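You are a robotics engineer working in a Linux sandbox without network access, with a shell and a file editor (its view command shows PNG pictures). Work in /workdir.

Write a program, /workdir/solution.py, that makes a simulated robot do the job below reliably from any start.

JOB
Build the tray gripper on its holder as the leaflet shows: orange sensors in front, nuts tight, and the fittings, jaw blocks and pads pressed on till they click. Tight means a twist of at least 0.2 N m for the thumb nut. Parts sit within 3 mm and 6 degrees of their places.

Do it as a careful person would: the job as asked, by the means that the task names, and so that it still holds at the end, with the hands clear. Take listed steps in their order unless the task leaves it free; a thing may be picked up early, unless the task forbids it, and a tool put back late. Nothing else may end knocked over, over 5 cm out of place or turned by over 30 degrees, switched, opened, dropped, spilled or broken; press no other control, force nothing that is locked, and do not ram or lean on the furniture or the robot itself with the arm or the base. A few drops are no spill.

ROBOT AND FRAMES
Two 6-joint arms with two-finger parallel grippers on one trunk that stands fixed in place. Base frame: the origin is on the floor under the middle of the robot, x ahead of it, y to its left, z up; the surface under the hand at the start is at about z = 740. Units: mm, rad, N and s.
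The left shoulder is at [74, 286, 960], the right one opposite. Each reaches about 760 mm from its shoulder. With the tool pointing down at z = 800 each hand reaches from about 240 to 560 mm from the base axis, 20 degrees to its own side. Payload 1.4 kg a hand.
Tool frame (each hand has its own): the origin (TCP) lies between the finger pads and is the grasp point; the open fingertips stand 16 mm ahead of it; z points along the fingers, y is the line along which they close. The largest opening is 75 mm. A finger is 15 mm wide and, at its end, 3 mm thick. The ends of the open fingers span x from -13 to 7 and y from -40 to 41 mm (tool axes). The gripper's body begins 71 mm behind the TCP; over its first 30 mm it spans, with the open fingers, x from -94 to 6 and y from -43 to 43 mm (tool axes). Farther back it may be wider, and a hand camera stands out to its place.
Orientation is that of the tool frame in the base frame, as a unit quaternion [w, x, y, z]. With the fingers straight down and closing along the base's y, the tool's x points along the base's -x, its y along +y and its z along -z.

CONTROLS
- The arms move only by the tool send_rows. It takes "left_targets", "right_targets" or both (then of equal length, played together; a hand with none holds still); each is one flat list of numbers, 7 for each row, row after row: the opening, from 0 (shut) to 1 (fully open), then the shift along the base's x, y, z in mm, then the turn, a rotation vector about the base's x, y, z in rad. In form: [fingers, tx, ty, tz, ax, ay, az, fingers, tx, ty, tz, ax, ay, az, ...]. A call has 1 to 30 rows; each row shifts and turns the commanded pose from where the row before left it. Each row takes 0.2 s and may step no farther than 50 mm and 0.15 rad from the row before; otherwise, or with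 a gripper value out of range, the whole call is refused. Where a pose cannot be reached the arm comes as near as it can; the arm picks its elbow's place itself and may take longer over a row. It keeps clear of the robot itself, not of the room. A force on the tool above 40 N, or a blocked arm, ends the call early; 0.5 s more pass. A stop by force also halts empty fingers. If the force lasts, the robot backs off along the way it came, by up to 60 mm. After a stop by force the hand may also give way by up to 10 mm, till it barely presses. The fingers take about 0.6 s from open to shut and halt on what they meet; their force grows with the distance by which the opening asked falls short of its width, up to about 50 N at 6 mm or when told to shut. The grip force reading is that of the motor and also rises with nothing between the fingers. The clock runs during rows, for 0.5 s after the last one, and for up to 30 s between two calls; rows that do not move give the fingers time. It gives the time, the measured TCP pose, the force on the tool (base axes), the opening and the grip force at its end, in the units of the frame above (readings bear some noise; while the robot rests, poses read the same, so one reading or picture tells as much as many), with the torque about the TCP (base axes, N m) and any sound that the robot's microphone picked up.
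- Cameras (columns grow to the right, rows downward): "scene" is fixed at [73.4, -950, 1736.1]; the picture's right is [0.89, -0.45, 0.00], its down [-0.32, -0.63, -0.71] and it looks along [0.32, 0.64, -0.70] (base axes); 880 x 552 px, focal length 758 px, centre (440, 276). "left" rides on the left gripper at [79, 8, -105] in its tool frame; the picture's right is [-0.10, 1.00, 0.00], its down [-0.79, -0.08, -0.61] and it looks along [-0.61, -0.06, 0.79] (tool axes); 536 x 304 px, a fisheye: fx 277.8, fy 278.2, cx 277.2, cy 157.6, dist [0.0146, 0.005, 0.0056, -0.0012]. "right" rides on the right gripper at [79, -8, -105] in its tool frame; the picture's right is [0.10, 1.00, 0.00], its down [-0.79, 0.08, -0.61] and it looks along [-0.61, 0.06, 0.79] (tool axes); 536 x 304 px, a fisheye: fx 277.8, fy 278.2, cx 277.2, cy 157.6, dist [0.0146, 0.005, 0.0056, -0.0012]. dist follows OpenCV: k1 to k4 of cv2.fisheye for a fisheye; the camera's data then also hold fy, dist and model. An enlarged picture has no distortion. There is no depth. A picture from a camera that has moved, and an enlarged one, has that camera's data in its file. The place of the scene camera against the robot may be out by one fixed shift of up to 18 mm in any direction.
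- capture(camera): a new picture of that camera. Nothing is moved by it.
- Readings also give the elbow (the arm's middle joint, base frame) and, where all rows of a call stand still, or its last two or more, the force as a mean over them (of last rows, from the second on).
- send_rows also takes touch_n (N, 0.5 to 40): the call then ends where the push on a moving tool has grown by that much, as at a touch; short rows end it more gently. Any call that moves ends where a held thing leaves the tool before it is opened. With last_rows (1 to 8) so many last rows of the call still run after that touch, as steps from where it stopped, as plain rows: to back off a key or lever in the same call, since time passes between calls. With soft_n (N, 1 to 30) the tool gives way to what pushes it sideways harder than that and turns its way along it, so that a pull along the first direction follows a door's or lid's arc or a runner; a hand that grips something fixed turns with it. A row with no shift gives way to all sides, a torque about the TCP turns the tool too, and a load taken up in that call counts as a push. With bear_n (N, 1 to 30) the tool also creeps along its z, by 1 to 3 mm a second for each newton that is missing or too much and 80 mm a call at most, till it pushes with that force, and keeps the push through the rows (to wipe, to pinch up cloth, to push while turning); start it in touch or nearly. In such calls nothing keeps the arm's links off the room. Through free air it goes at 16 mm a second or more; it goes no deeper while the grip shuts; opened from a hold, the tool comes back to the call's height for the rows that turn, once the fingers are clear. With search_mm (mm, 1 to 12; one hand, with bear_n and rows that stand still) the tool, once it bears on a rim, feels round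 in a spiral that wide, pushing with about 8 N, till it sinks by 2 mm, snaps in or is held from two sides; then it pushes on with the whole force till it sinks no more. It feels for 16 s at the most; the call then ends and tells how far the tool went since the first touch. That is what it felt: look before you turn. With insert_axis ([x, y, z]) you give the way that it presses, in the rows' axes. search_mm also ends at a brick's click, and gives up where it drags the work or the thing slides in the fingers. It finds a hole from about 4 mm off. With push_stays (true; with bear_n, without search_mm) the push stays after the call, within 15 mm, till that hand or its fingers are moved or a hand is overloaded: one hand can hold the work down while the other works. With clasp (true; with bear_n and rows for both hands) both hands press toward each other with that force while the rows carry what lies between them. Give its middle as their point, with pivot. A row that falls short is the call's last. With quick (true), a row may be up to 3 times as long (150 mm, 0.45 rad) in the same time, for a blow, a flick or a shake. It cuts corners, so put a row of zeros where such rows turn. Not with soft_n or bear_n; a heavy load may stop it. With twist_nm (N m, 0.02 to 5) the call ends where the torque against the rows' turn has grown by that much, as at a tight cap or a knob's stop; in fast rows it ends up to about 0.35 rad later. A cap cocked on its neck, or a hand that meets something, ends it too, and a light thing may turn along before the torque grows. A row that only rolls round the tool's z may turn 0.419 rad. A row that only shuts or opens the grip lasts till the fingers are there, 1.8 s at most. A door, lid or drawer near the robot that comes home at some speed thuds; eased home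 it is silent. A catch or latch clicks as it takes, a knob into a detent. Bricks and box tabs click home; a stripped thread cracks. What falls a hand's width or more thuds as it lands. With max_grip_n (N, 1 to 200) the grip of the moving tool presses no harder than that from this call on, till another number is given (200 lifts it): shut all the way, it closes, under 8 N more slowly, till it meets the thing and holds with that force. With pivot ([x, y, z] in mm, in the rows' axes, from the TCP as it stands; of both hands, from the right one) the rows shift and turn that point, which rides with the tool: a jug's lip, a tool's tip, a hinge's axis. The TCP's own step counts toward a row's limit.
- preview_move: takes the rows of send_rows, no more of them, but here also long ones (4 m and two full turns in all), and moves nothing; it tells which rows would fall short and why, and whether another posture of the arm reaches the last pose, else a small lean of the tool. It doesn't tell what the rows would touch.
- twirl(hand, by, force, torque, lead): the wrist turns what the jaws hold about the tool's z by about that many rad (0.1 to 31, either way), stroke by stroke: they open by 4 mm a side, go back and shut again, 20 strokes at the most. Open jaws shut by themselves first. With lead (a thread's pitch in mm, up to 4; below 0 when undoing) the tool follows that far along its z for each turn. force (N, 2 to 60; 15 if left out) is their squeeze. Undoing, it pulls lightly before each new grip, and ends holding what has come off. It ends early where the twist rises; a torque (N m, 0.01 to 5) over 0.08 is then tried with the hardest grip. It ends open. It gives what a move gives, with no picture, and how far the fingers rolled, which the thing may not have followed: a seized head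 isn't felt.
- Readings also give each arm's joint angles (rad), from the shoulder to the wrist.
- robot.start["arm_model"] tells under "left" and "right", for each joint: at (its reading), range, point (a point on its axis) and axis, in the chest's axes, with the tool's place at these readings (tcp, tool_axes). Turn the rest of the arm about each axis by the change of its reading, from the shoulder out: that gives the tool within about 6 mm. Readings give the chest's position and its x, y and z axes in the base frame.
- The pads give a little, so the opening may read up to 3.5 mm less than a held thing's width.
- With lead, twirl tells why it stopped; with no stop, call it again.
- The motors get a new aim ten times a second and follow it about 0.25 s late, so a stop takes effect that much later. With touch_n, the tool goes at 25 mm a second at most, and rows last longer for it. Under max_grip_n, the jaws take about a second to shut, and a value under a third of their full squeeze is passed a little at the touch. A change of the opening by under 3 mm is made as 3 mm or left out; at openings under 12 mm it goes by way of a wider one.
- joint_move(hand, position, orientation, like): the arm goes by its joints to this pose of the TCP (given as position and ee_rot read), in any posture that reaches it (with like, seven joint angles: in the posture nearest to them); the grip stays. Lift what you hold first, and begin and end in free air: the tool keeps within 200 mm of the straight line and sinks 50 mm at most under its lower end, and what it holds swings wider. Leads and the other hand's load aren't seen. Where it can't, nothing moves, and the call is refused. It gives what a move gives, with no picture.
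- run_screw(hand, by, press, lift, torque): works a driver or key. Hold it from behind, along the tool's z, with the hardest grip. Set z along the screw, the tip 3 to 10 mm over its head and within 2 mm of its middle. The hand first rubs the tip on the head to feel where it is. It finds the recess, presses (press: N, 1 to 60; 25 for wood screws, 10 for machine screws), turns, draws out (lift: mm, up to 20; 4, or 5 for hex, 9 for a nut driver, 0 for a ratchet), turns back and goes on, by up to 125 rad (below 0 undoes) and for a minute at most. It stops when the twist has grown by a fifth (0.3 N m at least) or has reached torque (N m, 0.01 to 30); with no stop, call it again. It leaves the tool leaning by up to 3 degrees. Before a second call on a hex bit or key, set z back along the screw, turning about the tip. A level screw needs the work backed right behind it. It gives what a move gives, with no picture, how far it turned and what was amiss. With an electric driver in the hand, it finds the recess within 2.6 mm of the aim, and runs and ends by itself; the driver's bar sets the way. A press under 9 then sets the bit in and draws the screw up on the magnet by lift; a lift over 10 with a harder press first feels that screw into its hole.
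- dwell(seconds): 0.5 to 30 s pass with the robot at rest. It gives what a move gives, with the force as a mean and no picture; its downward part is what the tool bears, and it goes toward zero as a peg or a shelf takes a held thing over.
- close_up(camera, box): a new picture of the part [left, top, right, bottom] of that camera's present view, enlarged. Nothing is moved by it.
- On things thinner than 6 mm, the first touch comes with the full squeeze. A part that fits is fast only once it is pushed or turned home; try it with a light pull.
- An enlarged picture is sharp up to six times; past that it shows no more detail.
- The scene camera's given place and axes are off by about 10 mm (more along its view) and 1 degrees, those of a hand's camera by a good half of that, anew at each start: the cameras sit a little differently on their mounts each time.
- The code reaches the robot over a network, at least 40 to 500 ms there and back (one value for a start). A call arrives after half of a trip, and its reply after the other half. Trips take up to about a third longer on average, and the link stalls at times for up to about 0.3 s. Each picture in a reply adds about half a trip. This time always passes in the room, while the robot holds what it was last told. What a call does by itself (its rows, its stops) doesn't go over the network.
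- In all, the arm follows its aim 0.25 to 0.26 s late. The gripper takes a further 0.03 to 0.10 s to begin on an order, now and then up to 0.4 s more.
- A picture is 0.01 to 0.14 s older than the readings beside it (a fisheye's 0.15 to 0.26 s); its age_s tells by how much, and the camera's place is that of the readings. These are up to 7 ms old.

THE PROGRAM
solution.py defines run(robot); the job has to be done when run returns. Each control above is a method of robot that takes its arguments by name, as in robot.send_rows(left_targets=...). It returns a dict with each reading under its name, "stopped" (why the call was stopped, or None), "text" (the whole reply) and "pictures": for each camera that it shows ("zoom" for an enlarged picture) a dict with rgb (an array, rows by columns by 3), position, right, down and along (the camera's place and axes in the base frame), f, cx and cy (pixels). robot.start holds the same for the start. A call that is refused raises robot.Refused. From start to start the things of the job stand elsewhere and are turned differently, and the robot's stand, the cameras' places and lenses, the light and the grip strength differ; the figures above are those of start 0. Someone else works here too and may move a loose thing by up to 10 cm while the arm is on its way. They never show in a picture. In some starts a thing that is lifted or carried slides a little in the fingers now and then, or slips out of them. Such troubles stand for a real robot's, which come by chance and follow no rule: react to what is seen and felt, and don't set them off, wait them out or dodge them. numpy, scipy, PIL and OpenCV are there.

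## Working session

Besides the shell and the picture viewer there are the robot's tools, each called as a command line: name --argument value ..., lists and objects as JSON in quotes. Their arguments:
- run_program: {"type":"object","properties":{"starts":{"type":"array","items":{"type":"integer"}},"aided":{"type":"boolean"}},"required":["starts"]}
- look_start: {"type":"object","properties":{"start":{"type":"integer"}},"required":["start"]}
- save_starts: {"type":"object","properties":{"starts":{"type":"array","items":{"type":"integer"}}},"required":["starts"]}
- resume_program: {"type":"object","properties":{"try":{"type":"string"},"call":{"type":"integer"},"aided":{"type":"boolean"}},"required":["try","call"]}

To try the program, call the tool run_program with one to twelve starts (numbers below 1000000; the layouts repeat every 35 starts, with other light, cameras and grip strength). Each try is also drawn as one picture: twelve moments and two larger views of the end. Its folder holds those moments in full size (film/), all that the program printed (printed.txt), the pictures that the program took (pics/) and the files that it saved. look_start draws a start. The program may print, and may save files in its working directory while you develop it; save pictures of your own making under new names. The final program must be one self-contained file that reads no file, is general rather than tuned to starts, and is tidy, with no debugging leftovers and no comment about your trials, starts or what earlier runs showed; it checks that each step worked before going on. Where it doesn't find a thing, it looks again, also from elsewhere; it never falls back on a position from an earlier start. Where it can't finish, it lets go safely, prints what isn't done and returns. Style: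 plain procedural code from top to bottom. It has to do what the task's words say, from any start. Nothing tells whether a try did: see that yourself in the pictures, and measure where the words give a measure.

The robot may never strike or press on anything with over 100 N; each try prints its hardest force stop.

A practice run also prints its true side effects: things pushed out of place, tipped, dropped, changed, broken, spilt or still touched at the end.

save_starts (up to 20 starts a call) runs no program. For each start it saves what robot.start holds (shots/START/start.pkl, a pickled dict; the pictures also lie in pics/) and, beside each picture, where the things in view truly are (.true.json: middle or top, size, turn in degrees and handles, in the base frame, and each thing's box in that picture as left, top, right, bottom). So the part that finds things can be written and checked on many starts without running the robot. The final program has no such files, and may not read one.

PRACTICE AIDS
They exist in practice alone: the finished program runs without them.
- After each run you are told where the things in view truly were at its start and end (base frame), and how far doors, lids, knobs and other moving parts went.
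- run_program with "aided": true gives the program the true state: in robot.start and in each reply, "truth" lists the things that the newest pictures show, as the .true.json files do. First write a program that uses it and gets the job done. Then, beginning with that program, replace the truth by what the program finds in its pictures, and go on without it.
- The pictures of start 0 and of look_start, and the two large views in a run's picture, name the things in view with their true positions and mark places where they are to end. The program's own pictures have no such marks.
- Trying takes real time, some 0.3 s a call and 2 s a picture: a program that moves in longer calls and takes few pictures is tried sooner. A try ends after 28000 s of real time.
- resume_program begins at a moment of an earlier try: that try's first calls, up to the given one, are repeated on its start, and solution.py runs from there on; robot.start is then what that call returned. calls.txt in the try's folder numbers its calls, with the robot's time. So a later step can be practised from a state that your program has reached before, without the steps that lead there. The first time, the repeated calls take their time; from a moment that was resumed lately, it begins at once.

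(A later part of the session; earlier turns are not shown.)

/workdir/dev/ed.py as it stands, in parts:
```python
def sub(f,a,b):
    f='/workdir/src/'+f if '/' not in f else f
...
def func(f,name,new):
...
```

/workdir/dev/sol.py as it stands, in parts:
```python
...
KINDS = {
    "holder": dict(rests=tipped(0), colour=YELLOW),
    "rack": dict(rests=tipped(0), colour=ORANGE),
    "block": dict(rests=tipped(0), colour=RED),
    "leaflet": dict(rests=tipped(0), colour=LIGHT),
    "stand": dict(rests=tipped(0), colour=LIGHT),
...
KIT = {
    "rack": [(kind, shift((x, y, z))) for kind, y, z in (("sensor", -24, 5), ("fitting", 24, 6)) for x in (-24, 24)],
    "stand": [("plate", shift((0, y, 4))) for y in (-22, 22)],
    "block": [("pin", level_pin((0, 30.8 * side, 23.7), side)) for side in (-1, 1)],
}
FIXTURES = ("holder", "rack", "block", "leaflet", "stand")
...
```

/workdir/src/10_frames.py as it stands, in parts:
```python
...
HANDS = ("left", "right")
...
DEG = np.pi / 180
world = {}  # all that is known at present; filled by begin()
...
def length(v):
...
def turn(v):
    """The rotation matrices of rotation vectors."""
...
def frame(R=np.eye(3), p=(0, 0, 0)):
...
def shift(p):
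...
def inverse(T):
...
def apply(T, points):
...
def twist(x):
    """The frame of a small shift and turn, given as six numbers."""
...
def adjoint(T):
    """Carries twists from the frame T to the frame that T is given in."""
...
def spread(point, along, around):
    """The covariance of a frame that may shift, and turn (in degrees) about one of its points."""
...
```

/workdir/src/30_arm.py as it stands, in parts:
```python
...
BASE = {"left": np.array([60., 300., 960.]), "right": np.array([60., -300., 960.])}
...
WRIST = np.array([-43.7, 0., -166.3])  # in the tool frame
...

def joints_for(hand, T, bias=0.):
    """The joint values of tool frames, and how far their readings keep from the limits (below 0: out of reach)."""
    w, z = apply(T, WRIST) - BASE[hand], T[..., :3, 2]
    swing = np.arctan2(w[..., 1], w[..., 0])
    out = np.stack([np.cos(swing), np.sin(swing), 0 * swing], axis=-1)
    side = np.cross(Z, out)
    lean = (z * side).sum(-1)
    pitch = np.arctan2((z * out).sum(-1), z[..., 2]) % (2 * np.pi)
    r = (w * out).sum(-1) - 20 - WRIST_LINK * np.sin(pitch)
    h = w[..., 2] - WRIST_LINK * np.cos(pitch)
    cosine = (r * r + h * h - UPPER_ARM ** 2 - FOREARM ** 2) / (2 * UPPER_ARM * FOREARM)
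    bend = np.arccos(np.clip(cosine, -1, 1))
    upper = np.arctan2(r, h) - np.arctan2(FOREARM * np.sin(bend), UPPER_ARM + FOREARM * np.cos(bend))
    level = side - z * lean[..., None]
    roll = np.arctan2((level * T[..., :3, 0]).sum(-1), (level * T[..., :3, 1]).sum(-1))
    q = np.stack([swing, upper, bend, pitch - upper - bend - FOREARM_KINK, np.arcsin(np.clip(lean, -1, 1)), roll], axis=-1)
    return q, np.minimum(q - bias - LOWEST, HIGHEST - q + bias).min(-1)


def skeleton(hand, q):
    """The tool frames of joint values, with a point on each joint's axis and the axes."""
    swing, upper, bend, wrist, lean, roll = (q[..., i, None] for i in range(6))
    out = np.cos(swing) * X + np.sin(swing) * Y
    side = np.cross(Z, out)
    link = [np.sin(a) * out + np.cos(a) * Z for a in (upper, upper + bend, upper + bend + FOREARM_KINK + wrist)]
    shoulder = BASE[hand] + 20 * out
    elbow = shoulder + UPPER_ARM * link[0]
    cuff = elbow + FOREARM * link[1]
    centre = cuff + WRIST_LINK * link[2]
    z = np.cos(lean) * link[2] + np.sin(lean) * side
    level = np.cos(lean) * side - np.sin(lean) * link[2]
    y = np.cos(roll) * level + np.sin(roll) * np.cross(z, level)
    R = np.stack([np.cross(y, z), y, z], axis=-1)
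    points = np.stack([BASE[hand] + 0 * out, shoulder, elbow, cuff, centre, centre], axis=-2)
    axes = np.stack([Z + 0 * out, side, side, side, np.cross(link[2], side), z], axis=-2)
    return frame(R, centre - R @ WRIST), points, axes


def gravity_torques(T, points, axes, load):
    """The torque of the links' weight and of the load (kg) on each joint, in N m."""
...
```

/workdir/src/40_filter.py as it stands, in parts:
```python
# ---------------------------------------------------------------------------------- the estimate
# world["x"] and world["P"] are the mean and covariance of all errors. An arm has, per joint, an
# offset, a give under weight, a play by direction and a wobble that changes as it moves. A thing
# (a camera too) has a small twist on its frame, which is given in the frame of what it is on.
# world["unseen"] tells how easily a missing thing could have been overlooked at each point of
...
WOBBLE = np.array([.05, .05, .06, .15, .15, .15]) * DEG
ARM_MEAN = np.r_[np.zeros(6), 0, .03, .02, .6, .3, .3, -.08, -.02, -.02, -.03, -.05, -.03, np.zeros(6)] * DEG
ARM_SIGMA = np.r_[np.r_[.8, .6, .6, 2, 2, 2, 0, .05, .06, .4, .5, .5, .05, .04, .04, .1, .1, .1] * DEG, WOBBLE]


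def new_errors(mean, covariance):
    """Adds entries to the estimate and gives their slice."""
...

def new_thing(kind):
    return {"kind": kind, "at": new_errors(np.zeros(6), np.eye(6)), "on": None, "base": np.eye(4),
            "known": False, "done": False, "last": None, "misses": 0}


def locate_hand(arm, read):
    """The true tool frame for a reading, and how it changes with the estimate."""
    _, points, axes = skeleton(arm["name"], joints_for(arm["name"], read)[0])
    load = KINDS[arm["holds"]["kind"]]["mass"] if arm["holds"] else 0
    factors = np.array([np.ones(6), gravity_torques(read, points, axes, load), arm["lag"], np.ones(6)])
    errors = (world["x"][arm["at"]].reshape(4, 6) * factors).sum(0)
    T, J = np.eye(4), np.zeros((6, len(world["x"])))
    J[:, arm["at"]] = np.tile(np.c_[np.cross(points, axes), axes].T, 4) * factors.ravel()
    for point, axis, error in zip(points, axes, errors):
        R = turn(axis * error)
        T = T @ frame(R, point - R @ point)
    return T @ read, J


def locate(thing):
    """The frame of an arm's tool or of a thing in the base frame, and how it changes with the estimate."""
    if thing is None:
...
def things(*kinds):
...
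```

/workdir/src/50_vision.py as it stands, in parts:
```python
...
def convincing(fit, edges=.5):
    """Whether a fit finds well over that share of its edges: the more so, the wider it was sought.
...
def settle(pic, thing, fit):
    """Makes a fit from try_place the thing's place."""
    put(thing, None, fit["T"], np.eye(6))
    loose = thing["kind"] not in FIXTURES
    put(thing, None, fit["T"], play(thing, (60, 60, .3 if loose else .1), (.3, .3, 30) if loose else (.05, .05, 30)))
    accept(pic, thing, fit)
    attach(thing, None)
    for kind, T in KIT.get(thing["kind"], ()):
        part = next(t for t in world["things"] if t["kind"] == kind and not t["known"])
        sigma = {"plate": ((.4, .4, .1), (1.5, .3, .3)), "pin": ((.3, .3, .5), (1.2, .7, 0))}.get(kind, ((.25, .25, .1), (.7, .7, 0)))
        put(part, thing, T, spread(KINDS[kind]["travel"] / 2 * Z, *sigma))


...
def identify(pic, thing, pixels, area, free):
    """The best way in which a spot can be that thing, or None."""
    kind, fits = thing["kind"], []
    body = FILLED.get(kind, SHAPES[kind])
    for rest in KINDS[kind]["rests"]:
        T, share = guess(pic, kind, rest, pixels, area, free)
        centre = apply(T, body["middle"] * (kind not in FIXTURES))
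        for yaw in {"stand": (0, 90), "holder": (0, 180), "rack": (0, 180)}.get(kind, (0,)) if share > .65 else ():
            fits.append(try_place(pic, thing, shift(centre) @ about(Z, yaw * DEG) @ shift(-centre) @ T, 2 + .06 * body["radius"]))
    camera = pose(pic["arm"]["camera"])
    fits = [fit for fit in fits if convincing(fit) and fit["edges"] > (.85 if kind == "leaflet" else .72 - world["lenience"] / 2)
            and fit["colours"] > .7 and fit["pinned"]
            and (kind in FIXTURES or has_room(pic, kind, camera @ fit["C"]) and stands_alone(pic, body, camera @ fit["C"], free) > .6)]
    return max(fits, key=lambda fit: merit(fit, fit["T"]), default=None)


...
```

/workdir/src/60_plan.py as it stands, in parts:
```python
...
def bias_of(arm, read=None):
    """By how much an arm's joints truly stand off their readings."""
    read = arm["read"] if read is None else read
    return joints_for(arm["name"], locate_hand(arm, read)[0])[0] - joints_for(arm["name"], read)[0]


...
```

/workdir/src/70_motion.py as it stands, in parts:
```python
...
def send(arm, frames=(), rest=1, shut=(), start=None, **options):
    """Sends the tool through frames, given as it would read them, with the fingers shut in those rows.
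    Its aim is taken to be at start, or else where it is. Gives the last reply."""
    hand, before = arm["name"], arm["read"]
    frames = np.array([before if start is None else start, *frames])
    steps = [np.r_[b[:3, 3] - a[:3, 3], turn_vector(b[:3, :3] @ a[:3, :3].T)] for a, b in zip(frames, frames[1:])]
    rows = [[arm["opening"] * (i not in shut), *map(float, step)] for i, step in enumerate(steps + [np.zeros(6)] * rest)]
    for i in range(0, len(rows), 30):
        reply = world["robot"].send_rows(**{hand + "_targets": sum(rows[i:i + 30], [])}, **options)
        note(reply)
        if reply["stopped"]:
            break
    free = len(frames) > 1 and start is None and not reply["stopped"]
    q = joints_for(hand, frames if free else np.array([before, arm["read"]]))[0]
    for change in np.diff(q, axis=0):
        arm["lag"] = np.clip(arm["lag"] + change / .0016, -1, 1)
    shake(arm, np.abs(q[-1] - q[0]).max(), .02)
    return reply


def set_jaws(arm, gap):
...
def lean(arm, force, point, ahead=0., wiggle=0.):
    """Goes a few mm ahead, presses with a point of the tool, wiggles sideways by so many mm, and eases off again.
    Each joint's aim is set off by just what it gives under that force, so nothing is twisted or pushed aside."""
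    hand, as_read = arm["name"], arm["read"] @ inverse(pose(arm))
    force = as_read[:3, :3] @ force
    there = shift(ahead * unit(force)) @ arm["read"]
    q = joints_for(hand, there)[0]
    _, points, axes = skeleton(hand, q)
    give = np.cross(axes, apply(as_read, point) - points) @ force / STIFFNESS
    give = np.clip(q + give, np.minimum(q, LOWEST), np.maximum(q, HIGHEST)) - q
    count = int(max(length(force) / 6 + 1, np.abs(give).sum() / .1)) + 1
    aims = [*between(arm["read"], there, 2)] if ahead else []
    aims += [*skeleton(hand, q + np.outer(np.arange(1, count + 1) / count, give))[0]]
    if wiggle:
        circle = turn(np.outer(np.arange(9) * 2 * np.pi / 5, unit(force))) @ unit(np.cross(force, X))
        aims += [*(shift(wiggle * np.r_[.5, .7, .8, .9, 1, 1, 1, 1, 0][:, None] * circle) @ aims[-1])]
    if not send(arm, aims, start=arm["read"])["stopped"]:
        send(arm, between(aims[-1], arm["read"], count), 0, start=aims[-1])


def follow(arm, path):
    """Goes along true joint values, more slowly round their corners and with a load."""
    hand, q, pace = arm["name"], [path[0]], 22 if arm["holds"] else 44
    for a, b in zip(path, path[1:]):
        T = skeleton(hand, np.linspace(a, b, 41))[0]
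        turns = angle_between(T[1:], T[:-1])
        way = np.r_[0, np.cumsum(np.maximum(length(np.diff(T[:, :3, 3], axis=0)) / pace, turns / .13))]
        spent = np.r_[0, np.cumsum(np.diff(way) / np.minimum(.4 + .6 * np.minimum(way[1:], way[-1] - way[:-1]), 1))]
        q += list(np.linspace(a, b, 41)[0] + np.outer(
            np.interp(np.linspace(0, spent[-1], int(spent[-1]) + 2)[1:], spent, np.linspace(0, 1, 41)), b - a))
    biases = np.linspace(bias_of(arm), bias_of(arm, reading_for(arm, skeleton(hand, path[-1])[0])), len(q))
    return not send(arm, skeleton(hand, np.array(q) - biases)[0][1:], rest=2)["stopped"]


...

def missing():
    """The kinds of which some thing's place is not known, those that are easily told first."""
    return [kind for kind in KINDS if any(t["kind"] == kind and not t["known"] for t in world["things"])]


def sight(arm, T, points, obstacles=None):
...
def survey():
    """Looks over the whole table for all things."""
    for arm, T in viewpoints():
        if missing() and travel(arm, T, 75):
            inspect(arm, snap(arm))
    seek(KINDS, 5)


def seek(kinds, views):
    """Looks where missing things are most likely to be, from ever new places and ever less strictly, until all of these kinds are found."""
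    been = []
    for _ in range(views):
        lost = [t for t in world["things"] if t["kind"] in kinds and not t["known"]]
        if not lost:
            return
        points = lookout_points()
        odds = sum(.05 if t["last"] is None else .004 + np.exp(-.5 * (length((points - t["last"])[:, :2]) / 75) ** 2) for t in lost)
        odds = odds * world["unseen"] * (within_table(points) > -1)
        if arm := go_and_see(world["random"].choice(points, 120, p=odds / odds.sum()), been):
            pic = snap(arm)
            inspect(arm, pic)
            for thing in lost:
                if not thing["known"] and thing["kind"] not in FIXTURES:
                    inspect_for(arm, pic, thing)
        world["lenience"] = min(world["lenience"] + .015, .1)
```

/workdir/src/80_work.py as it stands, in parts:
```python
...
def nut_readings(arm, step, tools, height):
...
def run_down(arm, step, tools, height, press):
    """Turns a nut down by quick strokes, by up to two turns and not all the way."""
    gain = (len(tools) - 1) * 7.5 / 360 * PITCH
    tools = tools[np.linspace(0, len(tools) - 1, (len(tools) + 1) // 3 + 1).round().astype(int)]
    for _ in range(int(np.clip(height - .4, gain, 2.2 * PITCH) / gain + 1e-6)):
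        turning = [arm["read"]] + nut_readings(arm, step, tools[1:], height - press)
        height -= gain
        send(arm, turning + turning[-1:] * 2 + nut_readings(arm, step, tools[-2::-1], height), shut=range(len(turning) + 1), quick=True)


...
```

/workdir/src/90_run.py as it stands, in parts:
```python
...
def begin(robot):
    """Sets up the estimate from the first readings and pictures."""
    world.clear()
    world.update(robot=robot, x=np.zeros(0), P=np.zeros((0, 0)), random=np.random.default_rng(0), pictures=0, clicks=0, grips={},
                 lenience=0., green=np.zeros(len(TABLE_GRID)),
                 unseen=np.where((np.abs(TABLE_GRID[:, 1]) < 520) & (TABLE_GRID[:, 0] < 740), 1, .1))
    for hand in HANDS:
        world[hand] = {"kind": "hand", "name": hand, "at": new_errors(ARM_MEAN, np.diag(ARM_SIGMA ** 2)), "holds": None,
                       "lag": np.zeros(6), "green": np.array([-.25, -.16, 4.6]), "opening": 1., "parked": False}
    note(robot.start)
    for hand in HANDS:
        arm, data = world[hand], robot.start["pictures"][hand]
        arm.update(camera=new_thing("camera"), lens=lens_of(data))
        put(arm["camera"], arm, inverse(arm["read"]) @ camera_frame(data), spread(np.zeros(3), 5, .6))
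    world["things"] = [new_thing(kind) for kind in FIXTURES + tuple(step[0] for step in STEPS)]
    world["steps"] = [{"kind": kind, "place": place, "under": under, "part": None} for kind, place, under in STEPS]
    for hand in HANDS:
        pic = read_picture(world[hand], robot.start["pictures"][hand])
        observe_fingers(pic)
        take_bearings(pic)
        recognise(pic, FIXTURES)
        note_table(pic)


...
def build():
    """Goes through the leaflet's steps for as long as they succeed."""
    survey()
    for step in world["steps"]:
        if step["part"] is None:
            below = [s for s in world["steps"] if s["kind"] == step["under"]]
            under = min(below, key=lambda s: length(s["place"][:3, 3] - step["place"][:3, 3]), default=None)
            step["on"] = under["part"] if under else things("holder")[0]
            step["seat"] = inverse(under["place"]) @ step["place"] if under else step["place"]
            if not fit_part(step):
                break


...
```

```bash
cd /workdir; cat > /tmp/p43.py <<'EOF'
from ed import *
f='30_arm.py'
sub(f,'''def joints_for(hand, T, bias=0.):
    """The joint values of tool frames, and how far their readings keep from the limits (below 0: out of reach)."""
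    w, z = apply(T, WRIST) - BASE[hand], T[..., :3, 2]
''','''def mount_of(hand, as_read=False):
    """The frame in which an arm truly stands, or the one that its readings take for granted."""
    return shift(BASE[hand]) if as_read else shift(BASE[hand]) @ twist(world["x"][world[hand]["mount"]])


def joints_for(hand, T, bias=0., as_read=False):
    """The joint values of tool frames, and how far their readings keep from the limits (below 0: out of reach)."""
    T = inverse(mount_of(hand, as_read)) @ T
    w, z = apply(T, WRIST), T[..., :3, 2]
''')
sub(f,'def skeleton(hand, q):','def skeleton(hand, q, as_read=False):')
sub(f,'shoulder = BASE[hand] + 20 * out','shoulder, mount = 20 * out, mount_of(hand, as_read)')
sub(f,'np.stack([BASE[hand] + 0 * out, shoulder','np.stack([0 * out, shoulder')
sub(f,'return frame(R, centre - R @ WRIST), points, axes','return mount @ frame(R, centre - R @ WRIST), apply(mount, points), axes @ mount[:3, :3].T')
f='40_filter.py'
sub(f,'''An arm has, per joint, an
# offset, a give under weight, a play by direction and a wobble that changes as it moves. A thing
# (a camera too) has a small twist on its frame, which is given in the frame of what it is on.''','''An arm has a small twist
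# on its mount and, per joint, an offset, a give under weight, a play by direction and a wobble that changes
# as it moves. A thing (a camera too) has a small twist on its frame, which is given in the frame of what it is on.''')
sub(f,'''ARM_MEAN = np.r_[np.zeros(6), 0, .03, .02, .6, .3, .3, -.08, -.02, -.02, -.03, -.05, -.03, np.zeros(6)] * DEG
ARM_SIGMA = np.r_[np.r_[.8, .6, .6, 2, 2, 2, 0, .05, .06, .4, .5, .5, .05, .04, .04, .1, .1, .1] * DEG, WOBBLE]
''','''ARM_MEAN = np.ravel([(0, 0, 0, 0, -.7, 0), (0, .55, 0, 0, 0, 0), (0, .03, .02, .5, .55, .22),
                     (-.08, -.025, 0, .01, -.03, -.05), np.zeros(6)]) * DEG
ARM_SIGMA = np.ravel([(3 / DEG, 3 / DEG, 2.5 / DEG, .3, .4, 0), (.5, .4, .5, 2.5, 2, 2), (0, .025, .045, .25, .4, .3),
                      (.04, .025, .03, .06, .07, .07), WOBBLE / DEG]) * DEG
''')
sub(f,'''def new_thing(kind):''','''def new_arm(hand):
    """An arm's mount and swing make up for what the offsets of its wrist do to the place of a tool that points down."""
    A = np.eye(30)
    A[0, 9], A[1, 10], A[6, 10] = 240, -45, -.28
    at = new_errors(ARM_MEAN, A @ np.diag(ARM_SIGMA ** 2) @ A.T)
    return {"kind": "hand", "name": hand, "mount": slice(at.start, at.start + 6), "at": slice(at.start + 6, at.stop),
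            "holds": None, "lag": np.zeros(6), "green": np.array([-.25, -.16, 4.6]), "opening": 1., "parked": False}


def new_thing(kind):''')
func(f,'locate_hand','''def locate_hand(arm, read):
    """The true tool frame for a reading, and how it changes with the estimate."""
    hand, load = arm["name"], KINDS[arm["holds"]["kind"]]["mass"] if arm["holds"] else 0
    _, points, axes = skeleton(hand, joints_for(hand, read, as_read=True)[0], as_read=True)
    factors = np.array([np.ones(6), gravity_torques(read, points, axes, load), arm["lag"], np.ones(6)])
    errors = (world["x"][arm["at"]].reshape(4, 6) * factors).sum(0)
    T, J, before = mount_of(hand) @ shift(-BASE[hand]), np.zeros((6, len(world["x"]))), []
    for point, axis, error in zip(points, axes, errors):
        R = turn(axis * error)
        before.append((apply(T, point), T[:3, :3] @ axis))
        T = T @ frame(R, point - R @ point)
    points, axes = np.swapaxes(before, 0, 1)
    J[:, arm["mount"]] = adjoint(mount_of(hand))
    J[:, arm["at"]] = np.tile(np.c_[np.cross(points, axes), axes].T, 4) * factors.ravel()
    return T @ read, J
''')
sub('60_plan.py','- joints_for(arm["name"], read)[0]','- joints_for(arm["name"], read, as_read=True)[0]')
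f='70_motion.py'
sub(f,'''np.array([before, arm["read"]]))[0]''','''np.array([before, arm["read"]]), as_read=True)[0]''')
sub(f,'''    rows = [[arm["opening"] * (i not in shut), *map(float, step)] for i, step in enumerate(steps + [np.zeros(6)] * rest)]
''','''    rows = []
    for i, step in enumerate(steps + [np.zeros(6)] * rest):
        parts = int(max(length(step[:3]) / 49, length(step[3:]) / .148) / (3 if options.get("quick") else 1)) + 1
        rows += [[arm["opening"] * (i not in shut), *map(float, step / parts)]] * parts
''')
sub(f,'''    q = joints_for(hand, there)[0]
    _, points, axes = skeleton(hand, q)''','''    q = joints_for(hand, there, as_read=True)[0]
    _, points, axes = skeleton(hand, q, as_read=True)''')
sub(f,'''np.arange(1, count + 1) / count, give))[0]]''','''np.arange(1, count + 1) / count, give), as_read=True)[0]]''')
sub(f,'''skeleton(hand, np.array(q) - biases)[0][1:]''','''skeleton(hand, np.array(q) - biases, as_read=True)[0][1:]''')
f='90_run.py'
sub(f,'''    for hand in HANDS:
        world[hand] = {"kind": "hand", "name": hand, "at": new_errors(ARM_MEAN, np.diag(ARM_SIGMA ** 2)), "holds": None,
                       "lag": np.zeros(6), "green": np.array([-.25, -.16, 4.6]), "opening": 1., "parked": False}
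''','''    world.update({hand: new_arm(hand) for hand in HANDS})
''')
sub(f,'spread(np.zeros(3), 5, .6))','spread(np.zeros(3), (4, 4, 8), .65))')
f='80_work.py'
sub(f,'''        send(arm, turning + turning[-1:] * 2 + nut_readings(arm, step, tools[-2::-1], height), shut=range(len(turning) + 1), quick=True)
''','''        back = nut_readings(arm, step, tools[-2::-1], height)
        if send(arm, turning + turning[-1:] * 2 + back, shut=range(len(turning) + 1), quick=True)["stopped"]:
            set_jaws(arm, 75 * arm["opening"])
            break
''')
f='50_vision.py'
sub(f,'''        part = next(t for t in world["things"] if t["kind"] == kind and not t["known"])
''','''        part = next(t for t in world["things"] if t["kind"] == kind and not t["known"])
''')
sub(f,'''    fits = [fit for fit in fits if convincing(fit) and fit["edges"] > (.85 if kind == "leaflet" else .72 - world["lenience"] / 2)
            and fit["colours"] > .7 and fit["pinned"]
''','''    fits = [fit for fit in fits if convincing(fit) and fit["colours"] > .7 and fit["pinned"]
            and fit["edges"] > {"leaflet": .85, "stand": .52 + 18 / fit["count"]}.get(kind, .72 - world["lenience"] / 2)
''')
f='70_motion.py'
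func(f,'missing','''def missing():
    """The kinds of which some thing's place is not known, those that are easily told first. A fixture comes with its parts."""
    kinds = [kind for kind in KINDS if any(t["kind"] == kind and not t["known"] for t in world["things"])]
    return [kind for kind in kinds if not any(part == kind for fixture in kinds for part, _ in KIT.get(fixture, ()))]
''')
sub(f,'''    seek(KINDS, 5)
''','''    seek(FIXTURES, 20)
    seek(KINDS, 4)
''')
sub(f,'''if t["kind"] in kinds and not t["known"]]
        if not lost:''','''if t["kind"] in kinds and t["kind"] in missing() and not t["known"]]
        if not lost:''')
f='90_run.py'
sub(f,'''    survey()
    for step in world["steps"]:
''','''    survey()
    for step in world["steps"] if things("holder") and len(things(*KIT)) == len(KIT) else ():
''')
EOF
cd dev; PYTHONPATH=. python3 /tmp/p43.py; cd ..; python3 build.py dev/hook.py; grep -n "np.swapaxes(T\[..., :3, :3\], -1, -2) + origin" -B4 src/10_frames.py; for s in 19 11 16 14 5 1; do grep -c "settle.*leaflet" runs/023_start$s/log.txt; grep "> settle.*leaflet" runs/023_start$s/log.txt; done
```

```text
2638 lines
60-
61-def apply(T, points):
62-    points = np.asarray(points, float)
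63-    origin = T[..., :3, 3] if points.ndim == 1 else T[..., None, :3, 3]
64:    return points @ np.swapaxes(T[..., :3, :3], -1, -2) + origin
1
  31.7 c12   > settle pic leaflet pic
1
  63.2 c19   > settle pic leaflet pic
1
  10.0 c3   > settle pic leaflet pic
1
  53.6 c18   > settle pic leaflet pic
1
  44.1 c16   > settle pic leaflet pic
1
  24.2 c8   > settle pic leaflet pic
```

```bash
cd /workdir; wc -l src/*.py; ls dev runs
```

```text
   105 src/10_frames.py
   211 src/20_shapes.py
   112 src/25_parts.py
    65 src/30_arm.py
   183 src/40_filter.py
   511 src/50_vision.py
   134 src/55_fallen.py
   410 src/60_plan.py
   276 src/70_motion.py
   425 src/80_work.py
    92 src/90_run.py
  2524 total
dev:
KEEP
cal.py
cal2.py
col.py
dim.py
drop.py
e1.py
e2.py
e3.py
ed.py
exp1.py
exp2.py
exp_base.py
fg.py
hook.py
ik0.py
kin0.py
lay.py
leaf.py
lg.sh
m_fing.py
m_grip.py
m_holder.py
m_kin.py
m_kin2.py
m_kin3.py
m_parts.py
mont.py
off.py
ov.py
pics.py
pk.py
sm.py
sol.py
t1.py
t2.py
t3.py
t4.py
t5.py
t6.py
t7.py
td.py
tf.py
tg.py
th.py
tl.py
tp.py
tq.py
tv.py
tw.py
v0.py
x.py
z.py

runs:
002_start0
003_start0
004_start0
005_start0
005_start5
006_start12
006_start15
006_start3
007_start0
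007_start9
008_start0
009_start0
010_start0
011_start0
012_start0
013_start0
014_start0
015_start0
016_start0
017_start1
017_start2
018_start10
018_start11
018_start3
018_start4
018_start5
018_start6
018_start7
018_start8
018_start9
019_start2
019_start3
020_start4
020_start5
020_start6
020_start9
021_start0
021_start1
021_start7
021_start8
022_start10
022_start12
022_start14
022_start19
023_start1
023_start11
023_start14
023_start16
023_start19
023_start5
```

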